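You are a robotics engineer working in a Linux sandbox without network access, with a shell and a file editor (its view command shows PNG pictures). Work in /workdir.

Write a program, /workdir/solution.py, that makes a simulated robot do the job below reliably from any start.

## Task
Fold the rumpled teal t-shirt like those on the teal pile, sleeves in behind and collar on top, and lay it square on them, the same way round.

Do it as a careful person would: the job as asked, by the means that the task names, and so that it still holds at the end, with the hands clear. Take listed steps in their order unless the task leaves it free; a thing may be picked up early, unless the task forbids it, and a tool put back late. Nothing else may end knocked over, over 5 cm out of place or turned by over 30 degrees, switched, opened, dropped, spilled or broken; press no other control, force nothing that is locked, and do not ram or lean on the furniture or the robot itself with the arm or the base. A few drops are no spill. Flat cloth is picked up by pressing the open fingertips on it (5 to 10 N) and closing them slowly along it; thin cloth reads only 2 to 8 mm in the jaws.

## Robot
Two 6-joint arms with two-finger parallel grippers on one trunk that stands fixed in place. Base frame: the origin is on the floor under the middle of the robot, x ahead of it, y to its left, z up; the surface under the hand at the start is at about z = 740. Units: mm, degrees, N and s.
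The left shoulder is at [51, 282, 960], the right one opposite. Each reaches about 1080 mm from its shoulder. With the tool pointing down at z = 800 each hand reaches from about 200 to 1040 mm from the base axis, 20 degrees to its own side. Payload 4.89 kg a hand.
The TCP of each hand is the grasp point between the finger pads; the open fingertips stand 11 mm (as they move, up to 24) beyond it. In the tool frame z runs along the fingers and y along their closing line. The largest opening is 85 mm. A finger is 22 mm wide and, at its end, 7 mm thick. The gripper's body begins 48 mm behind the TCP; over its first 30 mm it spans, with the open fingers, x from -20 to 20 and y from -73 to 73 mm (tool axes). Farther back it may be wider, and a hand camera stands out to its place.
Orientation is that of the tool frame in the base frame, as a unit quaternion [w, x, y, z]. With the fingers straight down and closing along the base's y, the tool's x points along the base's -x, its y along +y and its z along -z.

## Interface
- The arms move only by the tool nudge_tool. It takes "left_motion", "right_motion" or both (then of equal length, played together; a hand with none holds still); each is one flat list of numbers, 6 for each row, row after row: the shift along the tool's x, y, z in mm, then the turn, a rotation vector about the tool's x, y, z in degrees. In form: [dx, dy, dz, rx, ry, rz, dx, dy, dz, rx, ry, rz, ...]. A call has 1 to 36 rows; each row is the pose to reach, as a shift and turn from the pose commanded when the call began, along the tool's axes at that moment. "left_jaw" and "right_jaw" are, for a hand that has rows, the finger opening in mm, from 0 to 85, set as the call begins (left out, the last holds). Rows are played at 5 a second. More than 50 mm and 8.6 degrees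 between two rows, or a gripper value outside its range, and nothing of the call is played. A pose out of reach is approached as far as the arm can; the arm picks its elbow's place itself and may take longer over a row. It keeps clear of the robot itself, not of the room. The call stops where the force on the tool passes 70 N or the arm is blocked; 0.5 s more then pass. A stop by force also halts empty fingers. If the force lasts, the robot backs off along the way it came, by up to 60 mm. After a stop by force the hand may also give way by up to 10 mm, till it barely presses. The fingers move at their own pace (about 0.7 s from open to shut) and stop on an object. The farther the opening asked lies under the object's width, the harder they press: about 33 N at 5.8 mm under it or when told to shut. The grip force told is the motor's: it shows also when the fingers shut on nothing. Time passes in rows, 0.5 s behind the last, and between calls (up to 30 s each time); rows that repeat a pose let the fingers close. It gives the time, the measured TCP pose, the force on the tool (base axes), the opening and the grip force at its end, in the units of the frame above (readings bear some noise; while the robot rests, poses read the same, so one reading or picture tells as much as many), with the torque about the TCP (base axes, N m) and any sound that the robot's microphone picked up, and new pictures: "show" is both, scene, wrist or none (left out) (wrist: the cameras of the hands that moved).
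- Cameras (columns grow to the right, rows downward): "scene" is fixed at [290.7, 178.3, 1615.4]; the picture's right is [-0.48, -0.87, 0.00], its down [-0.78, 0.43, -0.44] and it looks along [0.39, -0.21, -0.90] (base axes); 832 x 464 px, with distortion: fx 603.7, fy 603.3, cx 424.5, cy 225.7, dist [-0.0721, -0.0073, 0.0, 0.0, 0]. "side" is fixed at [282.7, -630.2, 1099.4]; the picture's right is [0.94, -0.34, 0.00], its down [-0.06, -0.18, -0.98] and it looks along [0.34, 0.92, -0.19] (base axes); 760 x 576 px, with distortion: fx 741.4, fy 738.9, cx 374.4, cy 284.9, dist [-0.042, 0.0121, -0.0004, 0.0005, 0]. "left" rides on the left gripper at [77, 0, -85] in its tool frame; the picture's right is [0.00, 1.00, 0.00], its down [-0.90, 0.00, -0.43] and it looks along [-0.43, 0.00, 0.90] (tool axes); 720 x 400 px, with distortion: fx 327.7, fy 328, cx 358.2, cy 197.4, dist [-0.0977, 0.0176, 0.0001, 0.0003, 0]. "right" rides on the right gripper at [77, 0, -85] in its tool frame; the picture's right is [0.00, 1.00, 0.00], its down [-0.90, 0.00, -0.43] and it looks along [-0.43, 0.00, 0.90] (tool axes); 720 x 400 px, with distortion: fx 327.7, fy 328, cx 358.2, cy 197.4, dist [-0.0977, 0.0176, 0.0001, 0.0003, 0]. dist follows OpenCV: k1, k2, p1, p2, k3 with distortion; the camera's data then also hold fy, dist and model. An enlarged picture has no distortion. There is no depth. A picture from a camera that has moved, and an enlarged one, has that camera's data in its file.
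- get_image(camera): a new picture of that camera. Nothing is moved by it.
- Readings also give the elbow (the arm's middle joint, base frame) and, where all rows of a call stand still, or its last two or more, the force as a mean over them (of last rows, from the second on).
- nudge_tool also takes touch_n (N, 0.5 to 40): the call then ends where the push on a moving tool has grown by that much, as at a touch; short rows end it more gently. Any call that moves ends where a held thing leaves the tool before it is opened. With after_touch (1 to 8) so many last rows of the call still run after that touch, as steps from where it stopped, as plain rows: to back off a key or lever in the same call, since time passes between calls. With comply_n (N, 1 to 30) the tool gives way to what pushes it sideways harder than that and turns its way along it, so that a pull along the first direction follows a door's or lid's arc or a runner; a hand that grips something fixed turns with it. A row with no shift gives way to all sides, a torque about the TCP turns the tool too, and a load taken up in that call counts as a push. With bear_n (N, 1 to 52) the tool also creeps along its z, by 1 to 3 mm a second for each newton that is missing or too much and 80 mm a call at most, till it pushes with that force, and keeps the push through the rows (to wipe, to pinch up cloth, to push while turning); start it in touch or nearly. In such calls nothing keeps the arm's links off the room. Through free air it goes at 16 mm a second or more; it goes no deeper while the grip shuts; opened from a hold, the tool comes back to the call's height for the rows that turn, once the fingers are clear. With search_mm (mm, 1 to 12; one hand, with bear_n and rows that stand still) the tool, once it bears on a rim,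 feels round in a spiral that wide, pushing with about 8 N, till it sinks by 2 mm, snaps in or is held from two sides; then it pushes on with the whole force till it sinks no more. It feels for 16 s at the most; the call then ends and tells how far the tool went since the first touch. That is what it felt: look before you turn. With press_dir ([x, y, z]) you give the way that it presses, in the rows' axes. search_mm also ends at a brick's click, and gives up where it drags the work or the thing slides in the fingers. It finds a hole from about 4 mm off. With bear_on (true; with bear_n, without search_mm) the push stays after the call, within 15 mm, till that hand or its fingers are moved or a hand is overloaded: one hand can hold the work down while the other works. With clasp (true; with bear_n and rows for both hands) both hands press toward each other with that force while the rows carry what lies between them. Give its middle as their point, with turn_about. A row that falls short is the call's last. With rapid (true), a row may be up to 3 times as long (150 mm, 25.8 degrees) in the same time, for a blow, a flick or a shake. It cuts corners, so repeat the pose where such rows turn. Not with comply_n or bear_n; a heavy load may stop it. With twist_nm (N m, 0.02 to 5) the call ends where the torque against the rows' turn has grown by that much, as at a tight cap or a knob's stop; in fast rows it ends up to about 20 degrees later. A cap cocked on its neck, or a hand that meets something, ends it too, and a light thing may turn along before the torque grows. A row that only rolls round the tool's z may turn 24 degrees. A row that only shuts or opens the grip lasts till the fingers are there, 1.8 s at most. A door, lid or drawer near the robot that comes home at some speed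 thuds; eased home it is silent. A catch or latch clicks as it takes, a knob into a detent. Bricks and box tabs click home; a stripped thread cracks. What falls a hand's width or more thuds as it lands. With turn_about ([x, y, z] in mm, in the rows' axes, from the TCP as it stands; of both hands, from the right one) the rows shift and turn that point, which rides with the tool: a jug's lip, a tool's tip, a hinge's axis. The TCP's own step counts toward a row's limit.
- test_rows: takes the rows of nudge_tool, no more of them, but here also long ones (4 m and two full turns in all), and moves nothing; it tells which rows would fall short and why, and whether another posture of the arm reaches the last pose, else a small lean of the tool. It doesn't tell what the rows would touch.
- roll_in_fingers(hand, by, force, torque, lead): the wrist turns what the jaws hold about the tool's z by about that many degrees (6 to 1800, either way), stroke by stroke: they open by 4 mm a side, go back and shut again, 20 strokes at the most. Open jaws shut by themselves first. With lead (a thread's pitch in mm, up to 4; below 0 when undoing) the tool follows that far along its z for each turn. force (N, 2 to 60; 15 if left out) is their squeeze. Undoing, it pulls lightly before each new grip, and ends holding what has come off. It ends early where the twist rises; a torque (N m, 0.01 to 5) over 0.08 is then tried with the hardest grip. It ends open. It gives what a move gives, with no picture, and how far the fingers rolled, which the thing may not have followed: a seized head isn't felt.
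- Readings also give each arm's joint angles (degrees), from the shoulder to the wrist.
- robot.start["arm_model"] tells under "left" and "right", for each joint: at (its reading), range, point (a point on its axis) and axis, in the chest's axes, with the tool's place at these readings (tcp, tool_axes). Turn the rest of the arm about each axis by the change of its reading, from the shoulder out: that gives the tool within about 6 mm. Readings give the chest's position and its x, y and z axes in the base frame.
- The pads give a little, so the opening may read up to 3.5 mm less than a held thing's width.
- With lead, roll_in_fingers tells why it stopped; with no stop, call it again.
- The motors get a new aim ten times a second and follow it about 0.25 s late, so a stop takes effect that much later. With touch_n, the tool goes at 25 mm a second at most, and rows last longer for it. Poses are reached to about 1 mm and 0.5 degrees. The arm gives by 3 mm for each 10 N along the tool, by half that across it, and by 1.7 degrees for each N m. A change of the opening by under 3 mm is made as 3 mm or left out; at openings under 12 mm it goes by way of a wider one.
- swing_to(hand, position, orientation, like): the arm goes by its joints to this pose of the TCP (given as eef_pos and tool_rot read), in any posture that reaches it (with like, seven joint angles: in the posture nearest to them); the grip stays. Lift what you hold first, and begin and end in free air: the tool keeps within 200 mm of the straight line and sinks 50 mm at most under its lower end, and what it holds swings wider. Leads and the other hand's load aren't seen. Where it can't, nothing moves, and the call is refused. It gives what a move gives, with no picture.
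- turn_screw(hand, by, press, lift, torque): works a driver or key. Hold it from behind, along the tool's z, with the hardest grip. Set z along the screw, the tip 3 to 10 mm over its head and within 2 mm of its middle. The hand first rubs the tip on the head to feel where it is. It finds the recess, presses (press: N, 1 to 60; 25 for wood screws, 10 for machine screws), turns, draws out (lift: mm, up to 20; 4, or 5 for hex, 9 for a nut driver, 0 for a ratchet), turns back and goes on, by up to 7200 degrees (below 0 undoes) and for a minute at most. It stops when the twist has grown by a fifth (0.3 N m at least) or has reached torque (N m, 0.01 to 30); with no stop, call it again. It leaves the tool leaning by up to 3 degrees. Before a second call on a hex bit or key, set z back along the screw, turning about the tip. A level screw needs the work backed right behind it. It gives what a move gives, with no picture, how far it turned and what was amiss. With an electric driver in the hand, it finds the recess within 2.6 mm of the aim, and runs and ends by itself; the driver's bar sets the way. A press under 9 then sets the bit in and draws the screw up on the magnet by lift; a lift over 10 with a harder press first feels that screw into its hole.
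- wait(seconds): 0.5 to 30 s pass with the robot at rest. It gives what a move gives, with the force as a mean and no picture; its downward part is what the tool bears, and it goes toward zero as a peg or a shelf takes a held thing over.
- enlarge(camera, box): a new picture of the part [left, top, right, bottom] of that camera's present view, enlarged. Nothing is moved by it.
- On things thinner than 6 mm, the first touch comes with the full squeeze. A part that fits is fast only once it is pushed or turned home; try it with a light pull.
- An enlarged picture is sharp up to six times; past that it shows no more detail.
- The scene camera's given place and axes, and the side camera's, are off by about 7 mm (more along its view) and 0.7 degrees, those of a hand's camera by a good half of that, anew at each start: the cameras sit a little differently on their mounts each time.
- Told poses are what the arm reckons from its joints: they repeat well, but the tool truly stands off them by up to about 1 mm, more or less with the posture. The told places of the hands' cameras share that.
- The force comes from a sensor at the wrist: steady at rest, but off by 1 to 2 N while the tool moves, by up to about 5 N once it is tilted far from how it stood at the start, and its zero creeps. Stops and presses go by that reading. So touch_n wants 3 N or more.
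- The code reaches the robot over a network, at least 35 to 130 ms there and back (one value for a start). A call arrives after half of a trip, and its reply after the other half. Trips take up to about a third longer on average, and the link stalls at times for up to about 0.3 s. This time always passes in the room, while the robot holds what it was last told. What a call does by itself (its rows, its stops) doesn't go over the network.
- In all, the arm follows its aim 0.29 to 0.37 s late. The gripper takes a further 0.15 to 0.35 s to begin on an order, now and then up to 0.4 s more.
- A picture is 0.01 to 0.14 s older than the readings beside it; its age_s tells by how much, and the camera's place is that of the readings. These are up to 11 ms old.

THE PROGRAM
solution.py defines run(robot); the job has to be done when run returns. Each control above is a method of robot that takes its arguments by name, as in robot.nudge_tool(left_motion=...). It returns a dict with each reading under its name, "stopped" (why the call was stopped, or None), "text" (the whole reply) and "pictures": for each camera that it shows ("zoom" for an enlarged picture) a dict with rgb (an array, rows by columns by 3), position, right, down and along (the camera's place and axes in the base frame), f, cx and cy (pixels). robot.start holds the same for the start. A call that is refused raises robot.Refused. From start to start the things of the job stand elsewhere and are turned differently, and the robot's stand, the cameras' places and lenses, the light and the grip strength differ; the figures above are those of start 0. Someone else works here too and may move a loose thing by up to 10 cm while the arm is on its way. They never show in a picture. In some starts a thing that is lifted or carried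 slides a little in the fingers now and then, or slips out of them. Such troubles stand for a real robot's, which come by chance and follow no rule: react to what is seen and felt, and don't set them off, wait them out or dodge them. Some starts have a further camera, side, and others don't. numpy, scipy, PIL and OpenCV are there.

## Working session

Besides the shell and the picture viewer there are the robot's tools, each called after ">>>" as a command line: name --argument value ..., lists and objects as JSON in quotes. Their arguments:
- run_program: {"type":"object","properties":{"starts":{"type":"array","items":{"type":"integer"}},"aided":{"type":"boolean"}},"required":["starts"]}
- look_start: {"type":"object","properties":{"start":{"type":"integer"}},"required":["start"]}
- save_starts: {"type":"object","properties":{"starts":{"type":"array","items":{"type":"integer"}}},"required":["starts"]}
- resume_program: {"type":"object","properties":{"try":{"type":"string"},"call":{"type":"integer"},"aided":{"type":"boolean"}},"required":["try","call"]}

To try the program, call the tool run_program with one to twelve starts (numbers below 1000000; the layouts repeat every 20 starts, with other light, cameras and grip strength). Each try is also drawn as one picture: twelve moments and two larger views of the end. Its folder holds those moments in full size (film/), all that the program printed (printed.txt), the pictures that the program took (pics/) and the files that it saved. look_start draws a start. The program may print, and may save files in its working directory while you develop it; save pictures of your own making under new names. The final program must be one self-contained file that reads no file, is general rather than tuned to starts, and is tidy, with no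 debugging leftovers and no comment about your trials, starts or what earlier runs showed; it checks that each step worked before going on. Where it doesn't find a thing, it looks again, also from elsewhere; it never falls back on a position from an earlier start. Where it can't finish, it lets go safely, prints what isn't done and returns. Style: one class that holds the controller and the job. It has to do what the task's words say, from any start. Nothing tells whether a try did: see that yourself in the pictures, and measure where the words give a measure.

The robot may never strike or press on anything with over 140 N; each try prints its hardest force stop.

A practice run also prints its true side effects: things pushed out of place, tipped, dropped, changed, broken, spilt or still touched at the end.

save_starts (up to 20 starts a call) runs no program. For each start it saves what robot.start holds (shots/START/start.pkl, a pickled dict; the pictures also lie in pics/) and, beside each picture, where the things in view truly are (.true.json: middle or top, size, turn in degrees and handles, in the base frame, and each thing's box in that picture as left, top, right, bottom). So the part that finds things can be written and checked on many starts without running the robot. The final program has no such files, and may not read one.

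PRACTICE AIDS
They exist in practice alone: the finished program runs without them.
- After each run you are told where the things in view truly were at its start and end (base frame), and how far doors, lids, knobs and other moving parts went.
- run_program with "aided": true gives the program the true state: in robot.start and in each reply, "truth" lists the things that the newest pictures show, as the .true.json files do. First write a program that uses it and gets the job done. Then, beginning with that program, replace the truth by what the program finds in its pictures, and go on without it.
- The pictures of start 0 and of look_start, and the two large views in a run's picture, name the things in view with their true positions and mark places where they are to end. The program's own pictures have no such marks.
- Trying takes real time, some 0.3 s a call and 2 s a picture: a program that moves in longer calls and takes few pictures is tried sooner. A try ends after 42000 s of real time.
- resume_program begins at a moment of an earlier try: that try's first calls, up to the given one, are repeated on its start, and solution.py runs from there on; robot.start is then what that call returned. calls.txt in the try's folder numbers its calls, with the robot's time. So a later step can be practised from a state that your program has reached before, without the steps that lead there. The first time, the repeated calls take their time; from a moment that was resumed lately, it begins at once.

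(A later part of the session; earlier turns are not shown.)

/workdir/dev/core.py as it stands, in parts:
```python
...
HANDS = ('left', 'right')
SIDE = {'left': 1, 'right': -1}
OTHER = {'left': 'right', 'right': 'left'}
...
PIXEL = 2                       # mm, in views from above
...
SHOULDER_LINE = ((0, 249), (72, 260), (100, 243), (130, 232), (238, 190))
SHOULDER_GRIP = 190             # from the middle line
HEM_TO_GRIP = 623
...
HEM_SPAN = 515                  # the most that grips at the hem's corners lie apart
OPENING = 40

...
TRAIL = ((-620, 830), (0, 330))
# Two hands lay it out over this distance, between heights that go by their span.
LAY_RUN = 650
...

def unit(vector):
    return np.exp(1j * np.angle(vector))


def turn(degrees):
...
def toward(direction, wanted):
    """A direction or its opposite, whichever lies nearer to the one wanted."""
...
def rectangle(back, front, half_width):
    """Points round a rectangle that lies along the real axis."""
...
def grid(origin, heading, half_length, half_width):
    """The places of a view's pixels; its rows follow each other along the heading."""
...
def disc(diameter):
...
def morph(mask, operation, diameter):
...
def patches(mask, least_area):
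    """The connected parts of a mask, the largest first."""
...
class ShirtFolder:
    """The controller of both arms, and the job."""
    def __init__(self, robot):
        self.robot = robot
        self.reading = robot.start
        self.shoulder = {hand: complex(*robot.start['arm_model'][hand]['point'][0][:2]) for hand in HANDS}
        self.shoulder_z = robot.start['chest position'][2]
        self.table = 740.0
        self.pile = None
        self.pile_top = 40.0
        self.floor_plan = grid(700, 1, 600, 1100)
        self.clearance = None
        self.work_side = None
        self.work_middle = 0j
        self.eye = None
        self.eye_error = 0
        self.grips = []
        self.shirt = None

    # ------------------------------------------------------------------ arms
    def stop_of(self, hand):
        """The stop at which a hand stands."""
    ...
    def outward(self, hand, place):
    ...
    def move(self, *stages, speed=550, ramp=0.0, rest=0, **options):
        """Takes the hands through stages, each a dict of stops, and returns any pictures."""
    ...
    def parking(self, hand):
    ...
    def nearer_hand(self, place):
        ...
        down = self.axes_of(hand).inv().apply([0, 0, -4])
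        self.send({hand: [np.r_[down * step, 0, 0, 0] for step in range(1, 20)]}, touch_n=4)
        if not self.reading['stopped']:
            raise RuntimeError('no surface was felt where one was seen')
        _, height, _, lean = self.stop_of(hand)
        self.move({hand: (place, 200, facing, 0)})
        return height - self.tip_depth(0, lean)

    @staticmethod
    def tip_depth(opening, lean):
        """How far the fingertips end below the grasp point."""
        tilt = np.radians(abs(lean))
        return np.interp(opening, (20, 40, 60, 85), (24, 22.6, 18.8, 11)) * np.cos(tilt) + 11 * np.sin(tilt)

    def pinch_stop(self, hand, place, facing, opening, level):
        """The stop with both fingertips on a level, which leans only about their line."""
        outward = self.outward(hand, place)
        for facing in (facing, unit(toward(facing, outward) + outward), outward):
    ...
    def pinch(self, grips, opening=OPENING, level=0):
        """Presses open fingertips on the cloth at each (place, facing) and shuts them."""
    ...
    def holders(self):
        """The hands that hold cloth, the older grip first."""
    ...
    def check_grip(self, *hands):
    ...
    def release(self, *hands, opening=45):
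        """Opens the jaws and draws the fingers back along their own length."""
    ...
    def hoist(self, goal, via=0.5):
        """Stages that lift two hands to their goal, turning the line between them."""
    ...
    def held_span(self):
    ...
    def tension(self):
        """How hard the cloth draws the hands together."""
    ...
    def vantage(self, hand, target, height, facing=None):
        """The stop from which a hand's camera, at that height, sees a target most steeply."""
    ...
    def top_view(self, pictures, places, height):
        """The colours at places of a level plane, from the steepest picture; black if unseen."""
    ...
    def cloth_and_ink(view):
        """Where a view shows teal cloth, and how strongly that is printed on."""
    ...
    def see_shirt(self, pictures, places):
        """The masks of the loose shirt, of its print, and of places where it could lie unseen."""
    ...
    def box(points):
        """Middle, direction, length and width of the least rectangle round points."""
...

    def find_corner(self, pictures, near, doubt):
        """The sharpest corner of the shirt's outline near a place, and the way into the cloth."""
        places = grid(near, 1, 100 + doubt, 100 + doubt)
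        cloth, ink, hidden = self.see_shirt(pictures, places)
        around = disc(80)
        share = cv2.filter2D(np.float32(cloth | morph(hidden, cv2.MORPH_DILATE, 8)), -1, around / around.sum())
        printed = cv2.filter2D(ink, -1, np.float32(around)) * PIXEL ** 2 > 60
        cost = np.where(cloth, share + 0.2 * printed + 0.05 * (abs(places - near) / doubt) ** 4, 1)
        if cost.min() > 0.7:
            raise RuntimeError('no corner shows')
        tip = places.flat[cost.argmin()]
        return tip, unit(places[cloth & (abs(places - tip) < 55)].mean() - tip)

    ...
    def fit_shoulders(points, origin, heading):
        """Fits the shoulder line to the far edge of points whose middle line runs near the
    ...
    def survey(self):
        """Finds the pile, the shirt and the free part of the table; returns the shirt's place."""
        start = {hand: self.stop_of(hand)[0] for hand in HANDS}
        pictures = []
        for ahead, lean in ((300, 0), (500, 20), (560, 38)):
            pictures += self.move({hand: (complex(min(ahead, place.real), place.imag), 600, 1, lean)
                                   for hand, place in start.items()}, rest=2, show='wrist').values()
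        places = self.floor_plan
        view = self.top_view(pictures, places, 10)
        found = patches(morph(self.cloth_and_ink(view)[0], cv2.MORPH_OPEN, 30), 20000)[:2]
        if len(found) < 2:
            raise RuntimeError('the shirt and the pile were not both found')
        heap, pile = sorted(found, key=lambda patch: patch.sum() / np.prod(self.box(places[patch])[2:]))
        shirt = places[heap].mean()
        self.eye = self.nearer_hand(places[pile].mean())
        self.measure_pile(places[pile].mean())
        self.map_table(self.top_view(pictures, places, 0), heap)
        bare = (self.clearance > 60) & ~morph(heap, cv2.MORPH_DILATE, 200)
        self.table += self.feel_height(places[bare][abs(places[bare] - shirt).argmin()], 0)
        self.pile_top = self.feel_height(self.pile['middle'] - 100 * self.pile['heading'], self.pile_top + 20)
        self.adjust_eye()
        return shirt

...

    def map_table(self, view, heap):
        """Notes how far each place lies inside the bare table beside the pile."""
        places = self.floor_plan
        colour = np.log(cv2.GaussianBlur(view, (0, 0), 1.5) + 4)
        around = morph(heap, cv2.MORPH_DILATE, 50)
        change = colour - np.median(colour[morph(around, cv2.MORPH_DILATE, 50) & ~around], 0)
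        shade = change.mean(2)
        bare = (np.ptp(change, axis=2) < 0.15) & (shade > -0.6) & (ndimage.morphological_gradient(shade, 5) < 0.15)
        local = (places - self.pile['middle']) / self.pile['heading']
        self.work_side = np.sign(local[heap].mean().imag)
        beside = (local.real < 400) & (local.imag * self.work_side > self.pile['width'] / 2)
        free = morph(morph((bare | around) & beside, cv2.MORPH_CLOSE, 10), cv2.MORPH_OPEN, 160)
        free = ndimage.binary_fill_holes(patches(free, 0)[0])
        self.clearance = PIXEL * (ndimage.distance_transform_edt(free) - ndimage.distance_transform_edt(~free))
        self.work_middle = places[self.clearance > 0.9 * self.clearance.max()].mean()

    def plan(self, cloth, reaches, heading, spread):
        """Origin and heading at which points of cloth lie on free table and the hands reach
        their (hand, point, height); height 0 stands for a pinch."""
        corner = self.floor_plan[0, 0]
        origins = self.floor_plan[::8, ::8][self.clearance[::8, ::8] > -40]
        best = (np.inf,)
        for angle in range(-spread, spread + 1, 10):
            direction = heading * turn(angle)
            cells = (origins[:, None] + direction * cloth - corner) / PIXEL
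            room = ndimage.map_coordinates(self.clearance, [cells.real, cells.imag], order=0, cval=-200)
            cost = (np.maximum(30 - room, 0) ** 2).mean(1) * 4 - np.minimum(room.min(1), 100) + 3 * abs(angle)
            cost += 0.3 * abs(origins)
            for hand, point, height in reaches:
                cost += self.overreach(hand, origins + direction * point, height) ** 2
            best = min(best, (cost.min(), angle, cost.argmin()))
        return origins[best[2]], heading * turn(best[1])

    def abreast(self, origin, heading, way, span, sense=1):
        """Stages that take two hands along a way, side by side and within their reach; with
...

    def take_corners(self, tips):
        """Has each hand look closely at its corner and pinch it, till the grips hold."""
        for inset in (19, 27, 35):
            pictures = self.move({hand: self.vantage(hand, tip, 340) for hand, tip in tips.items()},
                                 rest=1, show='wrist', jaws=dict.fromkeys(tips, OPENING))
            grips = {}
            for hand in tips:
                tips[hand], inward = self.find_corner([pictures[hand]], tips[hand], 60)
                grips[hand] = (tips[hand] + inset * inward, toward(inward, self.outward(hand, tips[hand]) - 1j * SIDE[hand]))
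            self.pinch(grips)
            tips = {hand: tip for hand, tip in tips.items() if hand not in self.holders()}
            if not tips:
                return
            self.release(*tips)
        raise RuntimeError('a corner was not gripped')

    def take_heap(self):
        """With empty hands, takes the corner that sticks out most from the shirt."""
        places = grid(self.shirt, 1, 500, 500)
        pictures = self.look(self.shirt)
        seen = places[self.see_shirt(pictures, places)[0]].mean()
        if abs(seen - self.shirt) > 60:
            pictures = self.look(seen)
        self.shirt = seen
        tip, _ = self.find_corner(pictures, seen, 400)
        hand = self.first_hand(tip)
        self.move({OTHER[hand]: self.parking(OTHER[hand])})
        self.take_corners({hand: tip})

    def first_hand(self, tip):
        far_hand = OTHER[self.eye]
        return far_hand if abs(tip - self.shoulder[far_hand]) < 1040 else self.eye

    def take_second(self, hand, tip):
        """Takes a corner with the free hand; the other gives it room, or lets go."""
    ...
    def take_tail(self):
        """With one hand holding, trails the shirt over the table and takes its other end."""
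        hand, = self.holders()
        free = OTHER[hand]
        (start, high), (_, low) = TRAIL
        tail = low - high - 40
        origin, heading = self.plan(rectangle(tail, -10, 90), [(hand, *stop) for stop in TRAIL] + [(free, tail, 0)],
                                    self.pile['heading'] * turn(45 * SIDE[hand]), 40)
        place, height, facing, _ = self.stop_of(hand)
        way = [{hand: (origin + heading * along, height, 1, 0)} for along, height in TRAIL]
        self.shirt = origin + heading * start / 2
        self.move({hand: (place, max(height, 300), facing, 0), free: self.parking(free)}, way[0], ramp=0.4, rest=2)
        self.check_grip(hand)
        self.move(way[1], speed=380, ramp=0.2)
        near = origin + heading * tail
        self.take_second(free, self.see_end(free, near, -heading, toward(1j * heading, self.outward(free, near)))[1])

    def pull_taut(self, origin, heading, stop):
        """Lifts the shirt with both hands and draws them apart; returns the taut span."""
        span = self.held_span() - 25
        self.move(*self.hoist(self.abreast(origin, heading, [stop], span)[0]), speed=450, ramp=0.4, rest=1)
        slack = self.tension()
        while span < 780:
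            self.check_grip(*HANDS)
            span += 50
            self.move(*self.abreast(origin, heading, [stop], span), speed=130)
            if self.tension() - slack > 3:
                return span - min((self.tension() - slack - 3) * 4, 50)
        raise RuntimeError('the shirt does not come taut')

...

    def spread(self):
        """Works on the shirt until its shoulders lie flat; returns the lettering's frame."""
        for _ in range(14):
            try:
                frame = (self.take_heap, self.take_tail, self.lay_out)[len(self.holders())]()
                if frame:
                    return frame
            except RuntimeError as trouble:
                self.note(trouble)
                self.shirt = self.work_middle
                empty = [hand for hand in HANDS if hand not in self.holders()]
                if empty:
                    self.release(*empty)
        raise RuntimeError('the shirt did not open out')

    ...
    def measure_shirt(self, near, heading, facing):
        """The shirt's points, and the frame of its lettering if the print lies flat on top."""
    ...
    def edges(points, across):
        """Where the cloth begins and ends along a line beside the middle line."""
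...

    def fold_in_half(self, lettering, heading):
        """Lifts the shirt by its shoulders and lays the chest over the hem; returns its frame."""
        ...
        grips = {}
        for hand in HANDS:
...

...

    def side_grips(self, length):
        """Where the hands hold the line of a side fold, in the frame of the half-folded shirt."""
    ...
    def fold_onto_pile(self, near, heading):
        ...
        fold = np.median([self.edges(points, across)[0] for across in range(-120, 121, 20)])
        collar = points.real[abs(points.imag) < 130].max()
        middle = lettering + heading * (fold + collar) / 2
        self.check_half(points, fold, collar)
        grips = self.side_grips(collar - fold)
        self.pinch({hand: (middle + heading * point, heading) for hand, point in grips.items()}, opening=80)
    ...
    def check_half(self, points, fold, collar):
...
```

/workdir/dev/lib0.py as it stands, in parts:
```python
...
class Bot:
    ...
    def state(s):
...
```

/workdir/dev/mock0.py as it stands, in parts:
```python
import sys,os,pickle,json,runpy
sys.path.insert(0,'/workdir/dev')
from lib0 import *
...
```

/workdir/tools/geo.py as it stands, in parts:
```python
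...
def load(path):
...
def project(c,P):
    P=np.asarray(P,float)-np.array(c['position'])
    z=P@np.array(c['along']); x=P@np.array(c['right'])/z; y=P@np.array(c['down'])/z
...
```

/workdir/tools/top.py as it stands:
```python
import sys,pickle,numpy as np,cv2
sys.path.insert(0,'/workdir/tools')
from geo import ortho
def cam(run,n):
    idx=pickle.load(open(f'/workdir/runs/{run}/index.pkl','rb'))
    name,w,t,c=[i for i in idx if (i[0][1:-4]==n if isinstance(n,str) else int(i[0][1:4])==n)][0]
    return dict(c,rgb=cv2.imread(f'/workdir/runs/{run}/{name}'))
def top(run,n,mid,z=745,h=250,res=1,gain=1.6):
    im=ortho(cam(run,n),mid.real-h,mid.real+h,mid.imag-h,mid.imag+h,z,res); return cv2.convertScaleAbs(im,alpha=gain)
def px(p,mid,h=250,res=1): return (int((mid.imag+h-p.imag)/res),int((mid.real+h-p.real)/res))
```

View /workdir/view/a.png

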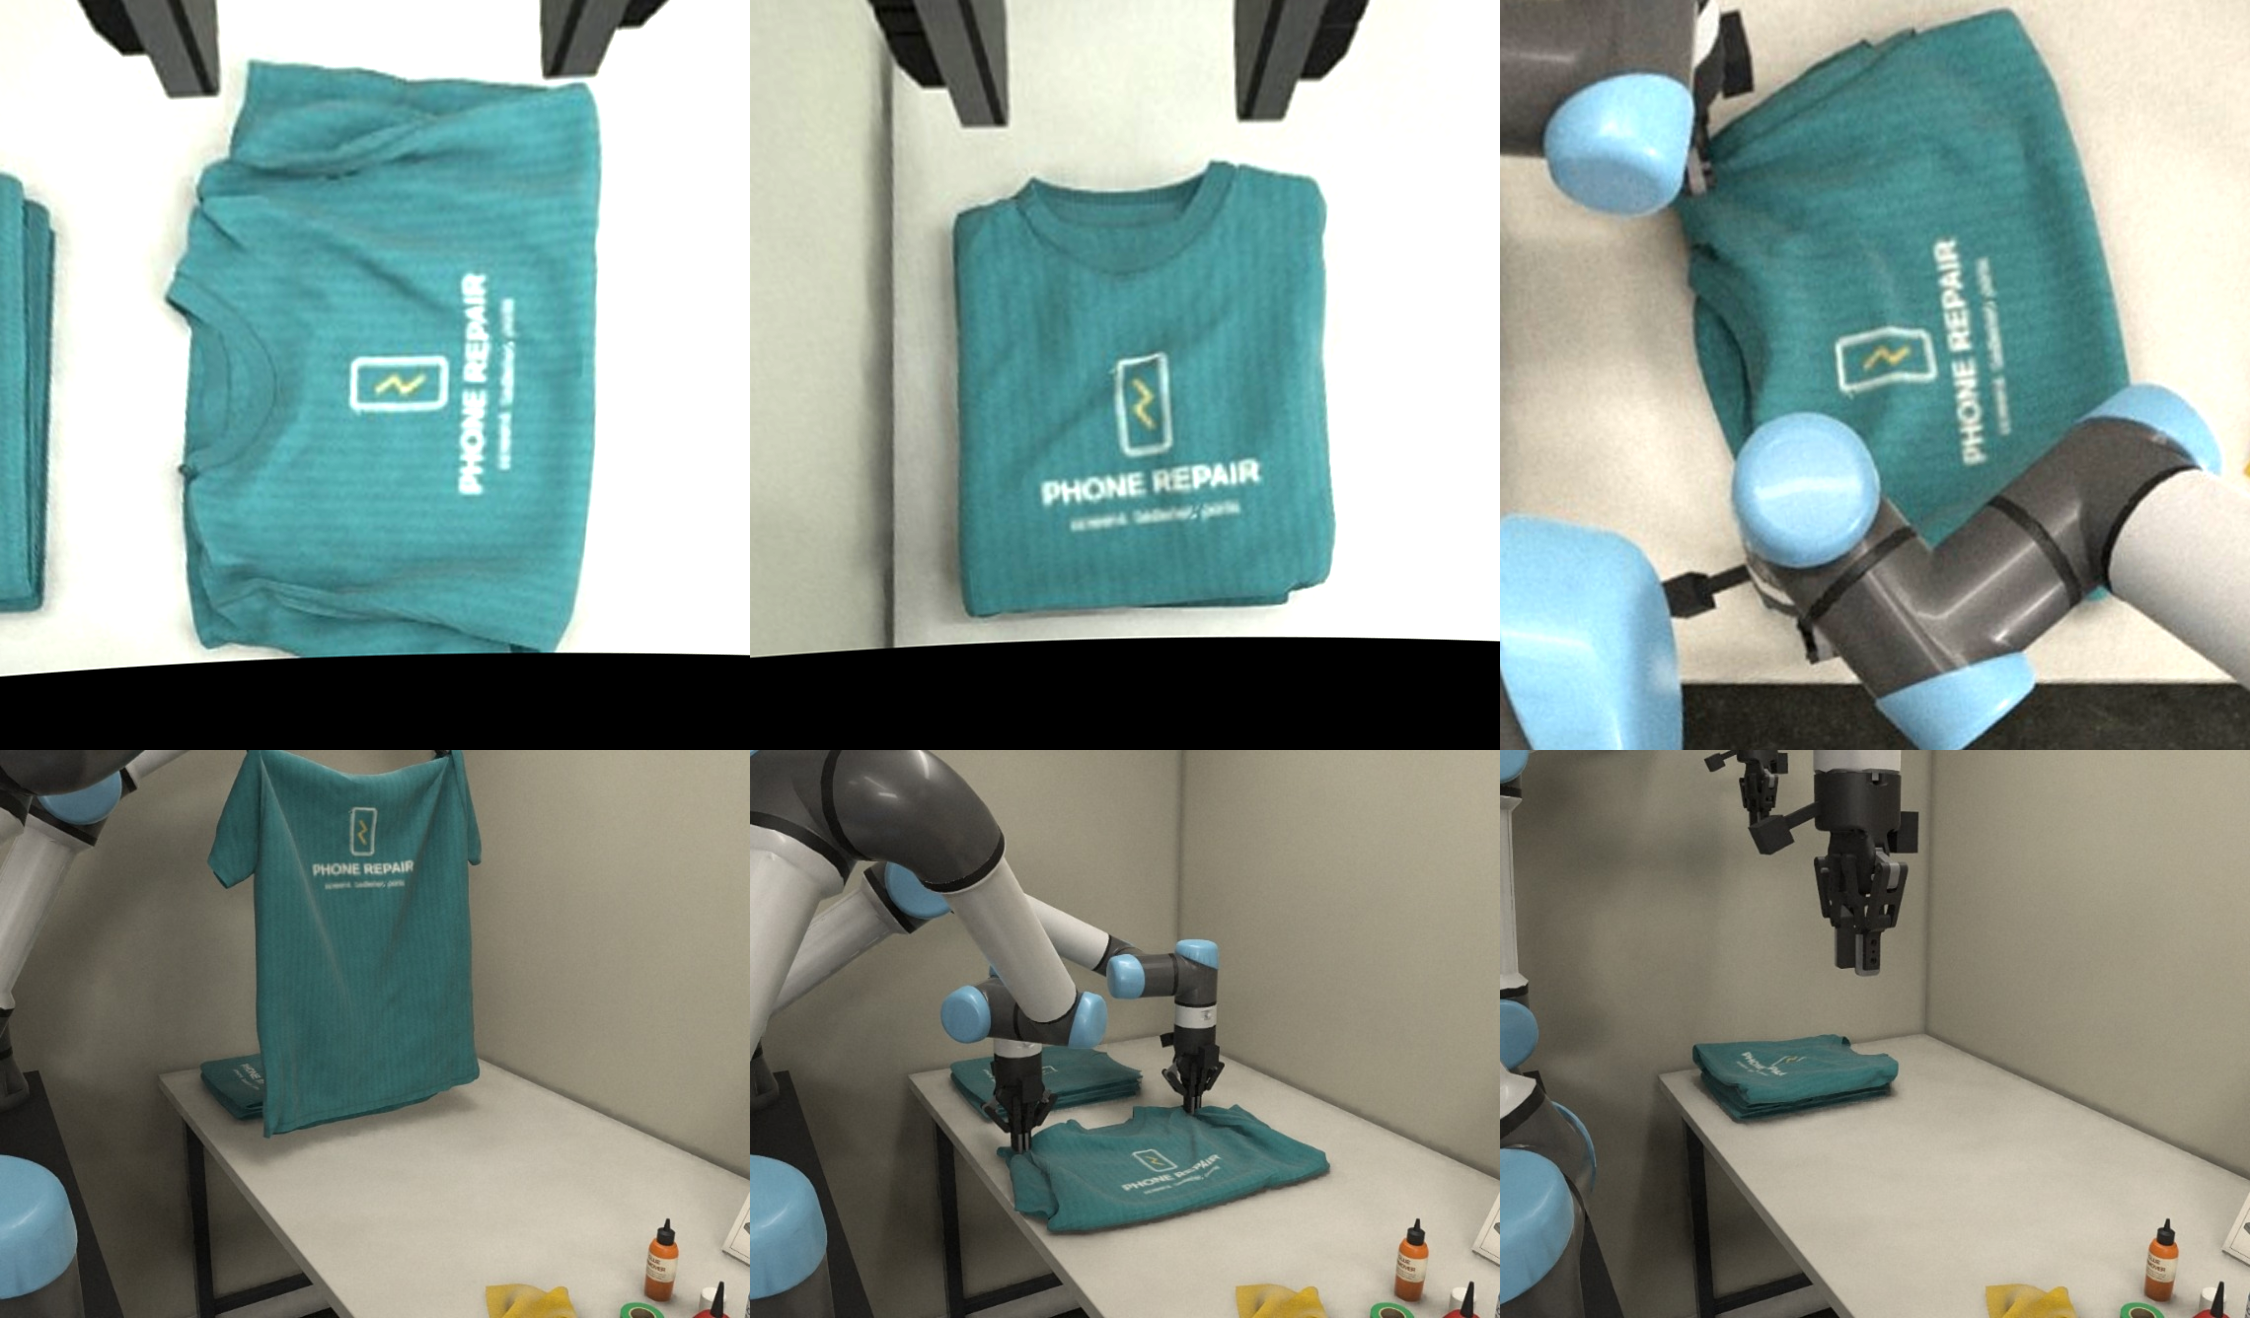

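```bash
cd /workdir; python3 tools/lg.py 009_start60 123 140 T | cut -c1-170 | awk '!s[substr($0,5)]++' | head -30; python3 - <<'E'
import sys,glob,pickle; sys.path.insert(0,'/workdir/tools')
from top import *
import numpy as np,cv2
T=[]
for f in sorted(glob.glob('runs/00[89]_*/index.pkl')):
    run=f[5:-10]
    for n,w,t,c in pickle.load(open(f,'rb')):
        if 'fold_in_half/measure' in w:
            p=np.array(c['position']); m=complex(p[0]+120,p[1]); im=top(run,n[1:-4],m,h=400,res=1.25,gain=1.4)[100:540]
            cv2.putText(im,run+n,(5,20),0,.6,(0,0,255),2); T.append(im)
print(len(T)); T+=[0*T[0]]*(-len(T)%3)
cv2.imwrite('view/a.png',np.vstack([np.hstack(T[i:i+3]) for i in range(0,len(T),3)]))
E
```

```text
123 179.2 lay_out/pull_taut L[356,96,1460] F[0,-9,0] w1.6 R[368,-410,1459] F[-1,8,-1] w3.1
123    T [[345, -410, 1443], [338, 79, 1437], [378, 40, 872], [422, -440, 952]] [372, -166, 810] 0.1
123 179.2 TAUT 488 ['left','right']
124    T [[345, -410, 1443], [338, 79, 1437], [380, 41, 873], [418, -441, 951]] [373, -164, 810] 0.1
125    T [[345, -410, 1443], [338, 79, 1437], [382, 41, 873], [417, -443, 952]] [377, -164, 810] 0.09
126 182.6 lay_out L[1005,106,1150] F[1,-6,3] w1.6 R[1018,-390,1149] F[1,4,0] w3.1
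126    T [[1009, -389, 1122], [1006, 84, 1123], [797, 12, 742], [898, -402, 741]] [730, -206, 755] 0.43
127    T [[1009, -389, 1122], [1006, 84, 1122], [797, 12, 742], [898, -402, 741]] [730, -206, 755] 0.43
129 184.6 lay_out L[1007,82,909] F[0,0,2] w1.6 R[1019,-360,911] F[1,0,0] w3.1
129    T [[1003, -359, 889], [1000, 64, 877], [797, 12, 742], [898, -403, 741]] [730, -206, 755] 0.48
132 187.2 lay_out/release L[973,94,969] F[0,-1,3] w45.6 R[1019,-361,911] F[1,-1,1] w3.1
132    T [[1002, -359, 888], [917, -26, 746], [797, 12, 742], [898, -403, 741]] [730, -206, 755] 0.47
133 190.0 lay_out/see_end L[570,-115,1240] F[0,0,0] w40.3 R[1019,-361,911] F[1,-1,1] w3.1
133 190.0 end (691-154j) expected (667-149j)
133 190.0 fit 6.8 (962-143j) 178
134 192.0 lay_out/release L[570,-115,1240] F[0,0,0] w40.3 R[996,-362,976] F[1,-1,0] w45.3
134    T [[1000, -384, 762], [917, -26, 746], [797, 12, 742], [898, -403, 741]] [730, -206, 755] 0.47
135 194.7 half/measure_shirt/look L[626,-28,1299] F[0,0,1] w40.3 R[390,-562,1162] F[0,0,0] w45.3
136 194.7 match (955-199j) -170.0 0.85
136 194.7 top edge [-999,143,175,198,215,230,242,227,228,242,224,184,131,97,-85,-999,-999]
137 197.9 half/pinch L[741,-42,833] F[0,0,0] w40.3 R[910,-397,832] F[0,0,0] w40.3
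7
```

View /workdir/view/a.png

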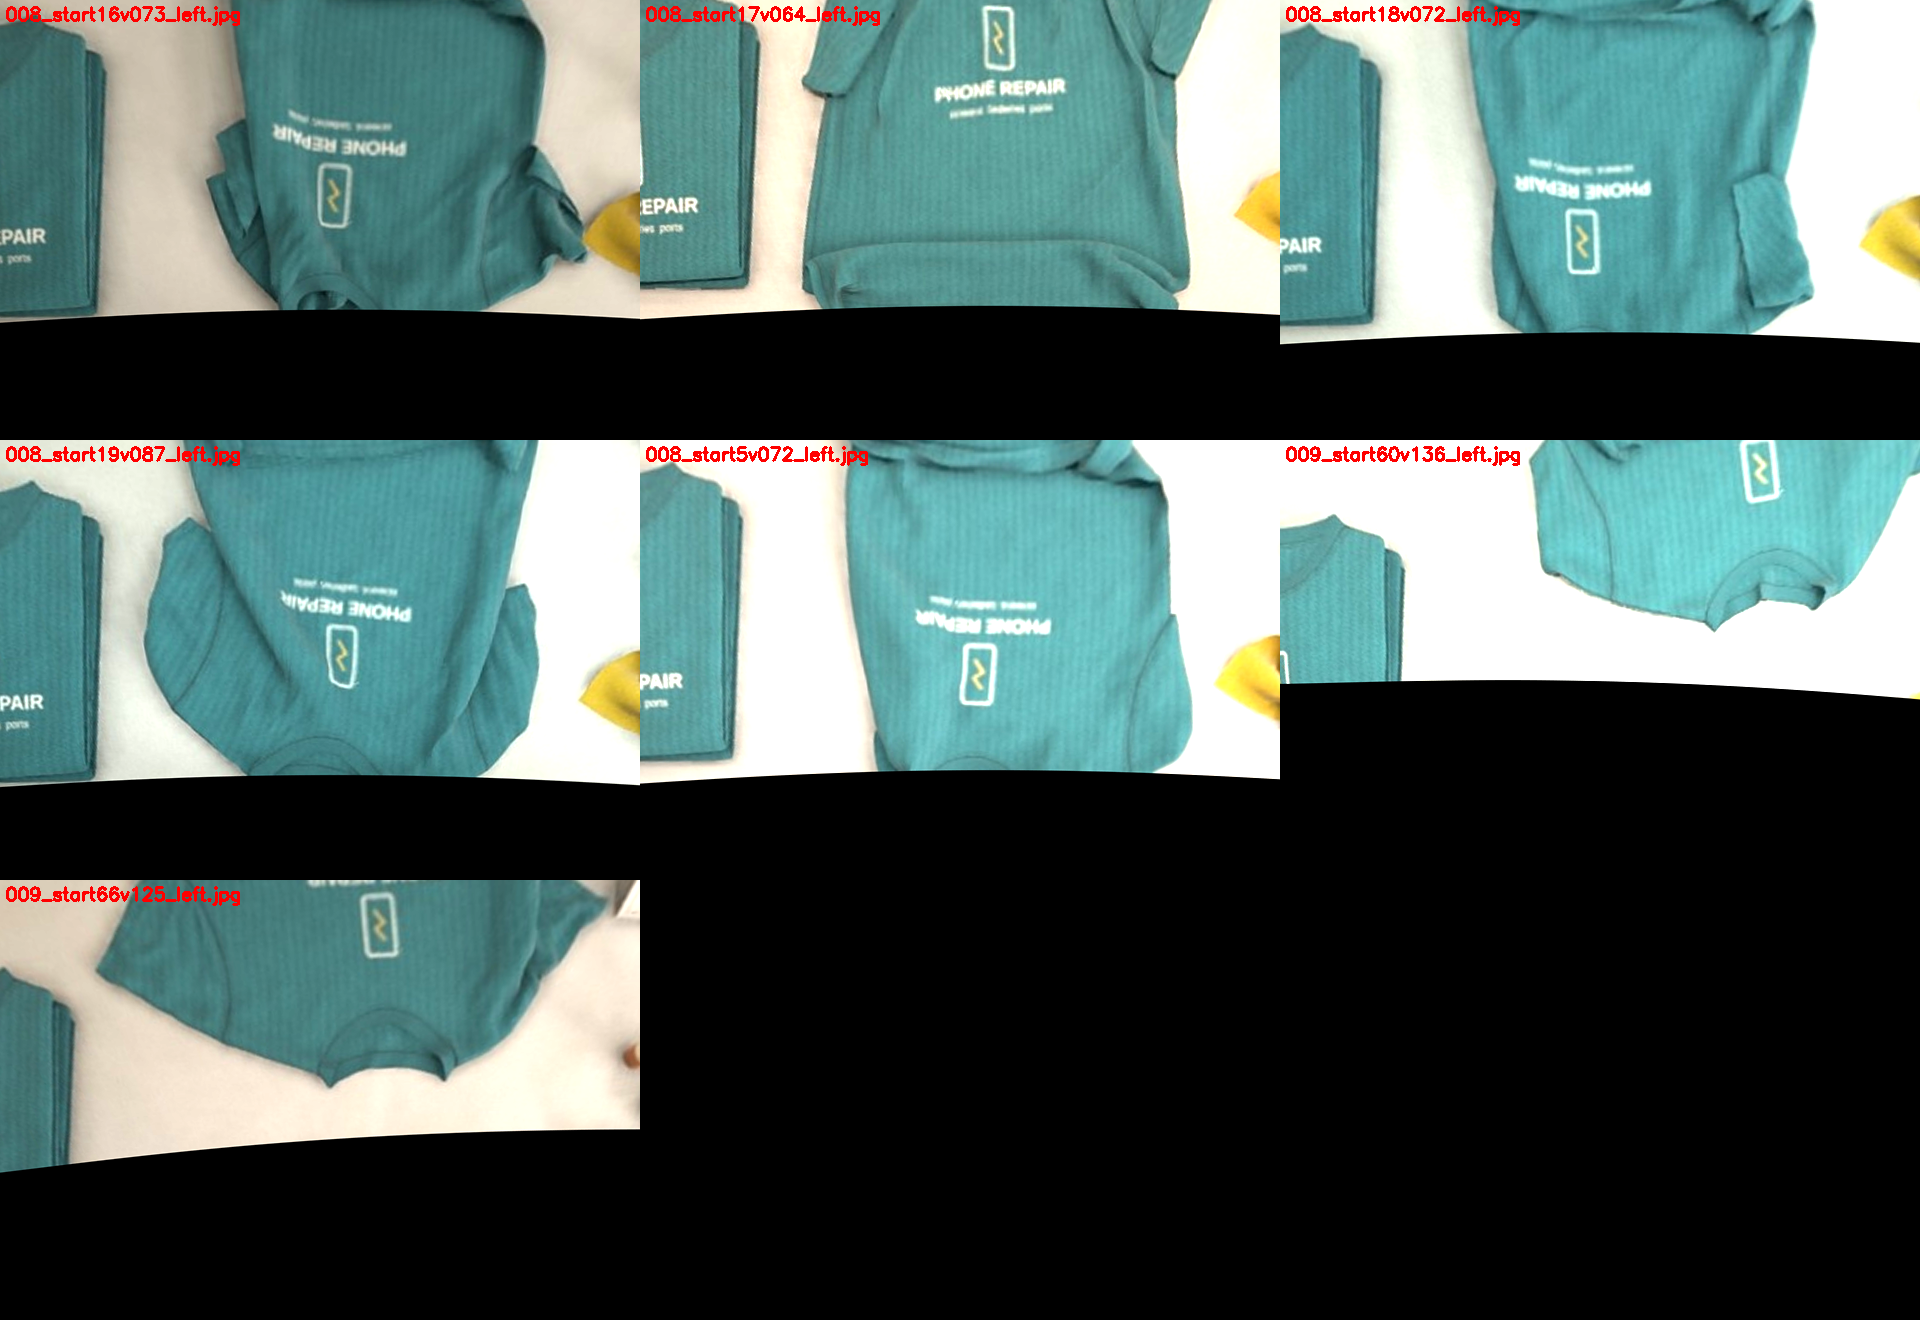

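```bash
cd /workdir; cp dev/core.py dev/core_b3.py; python3 - <<'E'
s=open('dev/core.py').read()
a=s.index("    def map_table(self, view, heap):"); b=s.index("    def plan(self")
s=s[:a]+'''    def map_table(self, pictures, heap):
        """Notes how far each place lies inside the bare table beside the pile."""
        places = self.floor_plan
        contours = []
        for picture in pictures:
            colour = np.log(cv2.GaussianBlur(np.float32(picture['rgb']), (0, 0), 1.2) + 20)
            contours.append(dict(picture, rgb=cv2.morphologyEx(colour, cv2.MORPH_GRADIENT, np.ones((3, 3)))))
        contrast = self.top_view(contours, places, 0).max(2)
        bare = (contrast > 0) & (contrast < 0.07)
        local = (places - self.pile['middle']) / self.pile['heading']
        self.work_side = np.sign(local[heap].mean().imag)
        beside = (local.real < 410) & (local.imag * self.work_side > self.pile['width'] / 2)
        free = morph((bare | morph(heap, cv2.MORPH_DILATE, 40)) & beside, cv2.MORPH_OPEN, 120)
        free = ndimage.binary_fill_holes(max(patches(free, 0), key=lambda patch: (patch & heap).sum()))
        self.clearance = PIXEL * (ndimage.distance_transform_edt(free) - ndimage.distance_transform_edt(~free))
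        self.work_middle = places[self.clearance > 0.9 * self.clearance.max()].mean()

'''+s[b:]
s=s.replace("self.map_table(self.top_view(pictures, places, 0), heap)","self.map_table(pictures, heap)")
open('dev/core.py','w').write(s)
E
cat > tools/maps.py <<'E'
import sys,pickle,glob,numpy as np,cv2
sys.path.insert(0,'/workdir/dev'); sys.path.insert(0,'/workdir/tools')
from core import *
from top import cam
out=[]
for fn in sorted(glob.glob(sys.argv[1]+'/state.pkl')):
    run=fn[5:-10]
    f=ShirtFolder.__new__(ShirtFolder); f.__dict__.update(pickle.load(open(fn,'rb')))
    P=[]
    for n in ('001','002','003'):
        for h in HANDS:
            c=cam(run,f'{n}_{h}'); c['rgb']=c['rgb'][...,::-1].copy(); P.append(c)
    places=f.floor_plan; view=f.top_view(P,places,10)
    found=patches(morph(f.cloth_and_ink(view)[0],cv2.MORPH_OPEN,30),20000)[:2]
    heap,pile=sorted(found,key=lambda patch: patch.sum()/np.prod(f.box(places[patch])[2:]))
    f.map_table(P,heap)
    v=np.uint8(np.clip(f.top_view(P,places,0),0,255))[...,::-1].copy()
    cs,_=cv2.findContours(np.uint8(f.clearance>0),cv2.RETR_LIST,cv2.CHAIN_APPROX_NONE); cv2.drawContours(v,cs,-1,(0,0,255),3)
    v=cv2.resize(v[::-1,::-1],(380,208),interpolation=cv2.INTER_AREA); cv2.putText(v,run+str(np.round((f.work_middle-f.pile['middle'])/f.pile['heading'])),(3,200),0,.45,(0,255,255),1); out.append(v)
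out+=[0*out[0]]*(-len(out)%5)
cv2.imwrite('view/a.png',np.vstack([np.hstack(out[i:i+5]) for i in range(0,len(out),5)]))
E
python3 tools/maps.py 'runs/00[789]_*'
```

```text
(no output)
```

View /workdir/view/a.png

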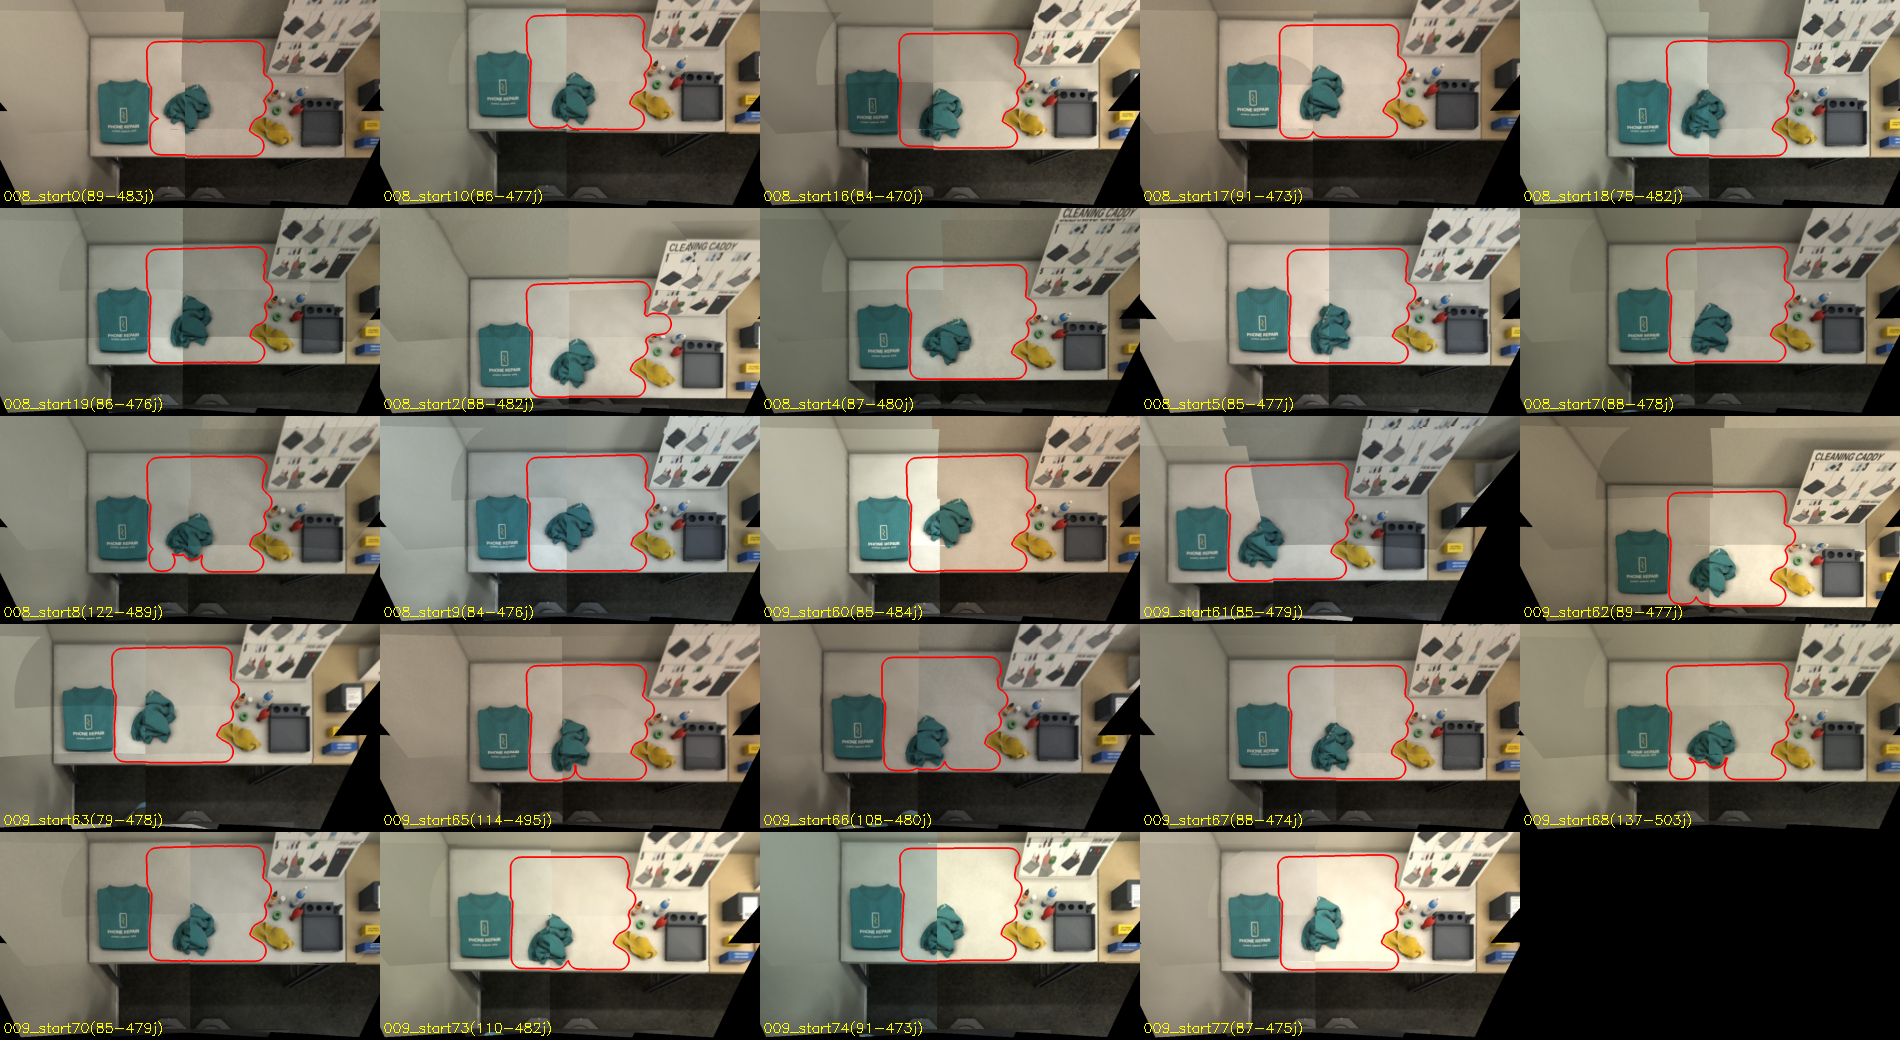

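```bash
cd /workdir; python3 - <<'E'
s=open('dev/core.py').read()
def rep(a,b,new):
    global s
    i=s.index(a); j=s.index(b,i); s=s[:i]+new+s[j:]
def sub(a,b):
    global s
    assert s.count(a)==1,(a,s.count(a)); s=s.replace(a,b)
sub("morph(heap, cv2.MORPH_DILATE, 40)) & beside, cv2.MORPH_OPEN, 120)","morph(heap, cv2.MORPH_DILATE, 70)) & beside, cv2.MORPH_OPEN, 150)")
rep("SHOULDER_GRIP = 190","OPENING = 40",'''COLLAR, HEM = 260, -434         # along, from the lettering
SHOULDER_GRIP = (124, 192)      # least and greatest distance from the middle line
HEM_SPAN = 560                  # grips that lie nearer together may be those of the hem
''')
rep("# Two hands lay it out over","\n\ndef unit",'''# The ways on which two hands lay it out, from where its lower end comes to lie.
LAY = ((-70, 560), (250, 280), (360, 150))
LONG_LAY = ((-130, 720), (320, 330), (400, 150))
''')
rep("    def find_corner(self","    @staticmethod\n    def fit_shoulders",'''    def outline(self, pictures, places):
        """The shirt's points, and how blunt it is at each: the share of cloth round the point."""
        cloth, ink, hidden = self.see_shirt(pictures, places)
        around = np.float32(disc(80))
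        share = cv2.filter2D(np.float32(cloth | morph(hidden, cv2.MORPH_DILATE, 8)), -1, around / around.sum())
        printed = cv2.filter2D(ink, -1, around) * PIXEL ** 2 > 60
        return places[cloth], (share + 0.2 * printed)[cloth]

    def find_corner(self, pictures, near, doubt):
        """The sharpest corner of the shirt's outline near a place, and the way into the cloth."""
        points, bluntness = self.outline(pictures, grid(near, 1, 100 + doubt, 100 + doubt))
        too_far = np.min([abs(points - shoulder) for shoulder in self.shoulder.values()], 0) > 1000
        cost = bluntness + 0.05 * (abs(points - near) / doubt) ** 4 + 0.2 * too_far
        if cost.min() > 0.7:
            raise RuntimeError('no corner shows')
        tip = points[cost.argmin()]
        return tip, unit(points[abs(points - tip) < 55].mean() - tip)

    def see_end(self, hand, near, direction, facing):
        """The shirt's points in a view of its end in a direction, and the corner at that end."""
        for _ in range(3):
            pictures = self.move({hand: self.vantage(hand, near, 580, facing)}, rest=1, show='wrist', jaws={hand: OPENING})
            try:
                points, bluntness = self.outline([pictures[hand]], grid(near, direction, 400, 440))
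            except RuntimeError:
                near -= 200 * direction
                continue
            beyond = ((points - near) / direction).real
            if -150 < beyond.max() < 170:
                return points, points[(bluntness - beyond / 300).argmin()]
            near += beyond.max() * direction
        raise RuntimeError('the end of the shirt is not seen')

    @staticmethod
    def find_hem(points, heading):
        """Each hand's corner, if points end in a broad, straight edge against the heading."""
        corners = {hand: points[(points / (heading * turn(135 * SIDE[hand]))).real.argmax()] for hand in HANDS}
        edge = corners['left'] - corners['right']
        bulge = ((points - corners['right']) / unit(edge)).imag.max()
        return corners if 330 < abs(edge) < 560 and bulge < 35 else None

''')
sub('''    def take_corners(self, tips):
        """Has each hand look closely at its corner and pinch it, till the grips hold."""
        for inset in (19, 27, 35):''','''    def take_corners(self, tips, first_inset=18):
        """Has each hand look closely at its corner and pinch it, till the grips hold."""
        for inset in (first_inset, first_inset + 8, 35):''')
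sub("        self.move({OTHER[hand]: self.parking(OTHER[hand])})\n        self.take_corners({hand: tip})","        self.move({OTHER[hand]: self.parking(OTHER[hand])})\n        self.take_corners({hand: tip}, self.heap_inset)")
sub("    def first_hand(self, tip):","    heap_inset = 11\n\n    def first_hand(self, tip):")
sub("        self.take_second(free, self.see_end(free, near, -heading, toward(1j * heading, self.outward(free, near)))[1])\n",
"        self.take_second(free, self.see_end(free, near, -heading, toward(1j * heading, self.outward(free, near)))[1])\n        self.crosswise = True\n")
sub("        self.grips = []\n","        self.grips = []\n        self.crosswise = False\n")
rep("    def pull_taut(self","    def spread(self)",'''    def pull_taut(self, stage_at, step):
        """Lifts the shirt with both hands and draws them apart; returns the taut span."""
        span = self.held_span() - 25
        self.move(*self.hoist(stage_at(span)), speed=450, ramp=0.4, rest=1)
        slack = self.tension()
        while span < 780:
            self.check_grip(*HANDS)
            span += step
            self.move(stage_at(span), speed=130)
            if self.tension() - slack > 3:
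                return span - min((self.tension() - slack - 3) * 4, step)
        return span

    def lay_out(self):
        """With both hands holding, lays the shirt out and takes the corners at its lower end.
        Where that end is the shoulders, returns the frame of the lettering instead."""
        older, newer = self.holders()
        crosswise, self.crosswise = self.crosswise, False
        reaches = [(hand, along + 220j * SIDE[hand], height) for hand in HANDS for along, height in (LONG_LAY[-1], (60, 0))]
        origin, heading = self.plan(rectangle(-50, 420, 265), reaches, self.pile['heading'], 30)
        self.shirt = origin + 200 * heading
        start = max(LONG_LAY[0][0], (330 - origin.real) / heading.real)
        span = self.pull_taut(lambda span: self.abreast(origin, heading, [(start, 720)], span)[0], 50)
        by_hem = span < HEM_SPAN and not crosswise
        way = [(max(along, start), height) for along, height in (LONG_LAY if by_hem else LAY)]
        self.move(*self.abreast(origin, heading, way[:-1], span), *self.abreast(origin, heading, way[-1:], min(span, 440)),
                  speed=350, ramp=0.2)
        if by_hem:
            self.release(*HANDS)
            return self.study_end(origin, heading)
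        dropped = self.stop_of(older)[0]
        self.release(older)
        points, tip = self.see_end(older, origin + 40 * heading, -heading, heading)
        hem = None if crosswise else self.find_hem(points, heading)
        along, across = ((tip - origin) / heading).real, ((tip - origin) / heading).imag
        if along > 220:
            return None
        if hem or across * SIDE[newer] > 60:
            self.release(newer)
            self.take_corners(hem or {newer: tip, older: dropped})
        else:
            self.take_second(older, tip)

    def study_end(self, origin, heading):
        """The lettering's frame if the shoulders lie at the laid end; else takes what lies there."""
        points, face_up, frame = self.measure_shirt(origin + 140 * heading, -heading, heading)
        if frame:
            return points, True, *frame
        hem = self.find_hem(points, heading)
        if hem:
            return self.take_corners(hem)
        misfit, *frame = self.fit_shoulders(points, origin, -heading)
        if misfit < 12:
            return points, face_up, *frame
        tip = points[(points / heading).real.argmin()]
        return self.take_corners({self.nearer_hand(tip): tip})

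''')
rep("    def fold_in_half(self","    def side_grips(self",'''    def shoulder_grip(self, points, side):
        """The outermost place, in the lettering's frame, at which a shoulder lies flat."""
        least, greatest = SHOULDER_GRIP
        for across in range(greatest, least - 1, -4):
            edge = self.edges(points, side * across)[1]
            if abs(edge - np.interp(across, *np.transpose(SHOULDER_LINE))) < 22:
                return complex(edge - 19, side * across)
        raise RuntimeError('a shoulder does not lie flat')

    def fold_in_half(self, points, face_up, lettering, heading):
        """Lifts the shirt by its shoulders and lays the chest over the hem; returns its frame."""
        grips = {hand: self.shoulder_grip((points - lettering) / heading, -SIDE[hand]) for hand in HANDS}
        self.shoulder_pinch({hand: (lettering + heading * grip, -heading) for hand, grip in grips.items()}, face_up)
        self.check_grip(*HANDS)
        sense = -1 if face_up else 1
        length = self.pile['length'] + 8
        ways = {hand: self.half_fold_way(length, grip.real) for hand, grip in grips.items()}
        reaches = [(hand, along + 190j * sense * SIDE[hand], height) for hand in HANDS for along, height, _ in ways[hand][1:]]
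        reaches += [(hand, point, 0) for hand, point in self.side_grips(length).items()]
        wanted = self.pile['heading'] * turn(-self.work_side * (90 - 35 * sense))
        origin, heading = self.plan(rectangle(-length / 2, length / 2, 225), reaches, wanted, 20)
        self.shirt = origin
        middle = origin - 0.5j * sense * heading * sum(grip.imag for grip in grips.values())

        def stages(span):
            own = {hand: self.abreast(middle, heading, [stop[:2] for stop in way], span, sense) for hand, way in ways.items()}
            return [{hand: (*own[hand][index][hand][:3], self.half_lean(stop[2], face_up) * heading) for hand in HANDS}
                    for index, stop in enumerate(ways['left'])]

        span = self.pull_taut(lambda span: stages(span)[0], 30) - 15
        self.move(*stages(span), speed=250, ramp=0.4)
        self.release(*HANDS)
        return origin, heading

    def shoulder_pinch(self, grips, face_up):
        self.pinch(grips)

    def half_lean(self, lean, face_up):
        return lean if face_up else -lean

    @staticmethod
    def half_fold_way(length, grip):
        """(along, height, lean) for a hand that holds the shirt so far above its lettering."""
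        fold, hang = -length / 2, grip - HEM
        chest = grip - COLLAR + length + 6
        end, hem = fold + chest, fold + hang - chest - 20
        return ((hem + 40, hang + 45, 0), (hem - 90, hang - 40, 0), (fold - 35, chest + 25, 0), (fold - 10, chest - 15, 10),
                (end - 40, 105, 25), (end - 8, 65, 25), (end, 34, 20))

''')
sub('''        collar = points.real[abs(points.imag) < 130].max()
        middle = lettering + heading * (fold + collar) / 2
        self.check_half(points, fold, collar)
        grips = self.side_grips(collar - fold)''','''        middle = lettering + heading * (fold + COLLAR) / 2
        self.check_half(points, fold, COLLAR)
        grips = self.side_grips(COLLAR - fold)''')
open('dev/core.py','w').write(s)
E
grep -n "GRIP_TO_COLLAR\|HEM_TO_GRIP\|LAY_RUN\|LAY_HEIGHTS" dev/*.py | grep -v core_b | grep -v batch2; cat /tmp/m3.py
```

```text
import sys,os; sys.path.insert(0,'/workdir/dev'); os.makedirs('/tmp/mk',exist_ok=True); os.chdir('/tmp/mk')
import importlib,mockrun,wrap; B=importlib.import_module(sys.argv[1])
from mock import Mock
class Sp(wrap.Spy):
    def __getattr__(s,n): return getattr(s.r,n) if n in('P','E','draw','d','stage') else super().__getattr__(n)
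    def __setattr__(s,n,v): setattr(s.r,n,v) if n in('stage','taut') else object.__setattr__(s,n,v)
    def snap(s,*c): pass
class G(mockrun.F,B.F):
    note=B.F.note
    def fold_in_half(s,*a): s.stage('half'); return super().fold_in_half(*a)
    def fold_onto_pile(s,*a): s.stage('pile'); return super().fold_onto_pile(*a)
for k in map(int,sys.argv[2:]):
    m=Mock(k); G.V=B.VAR[k]; f=G(Sp(m,1e9)); f.story=[]; f.times=[]; f.plans=[]; f.flip=bool(G.V.get('left')); f.lat=0; f.n=0; m.stage='survey'
    f.do_job(); print(k,*f.story,round(m.d['t']),{' '.join(a):b for a,b in m.warn.items() if b[0]>5 and a[0]!='survey'})
```

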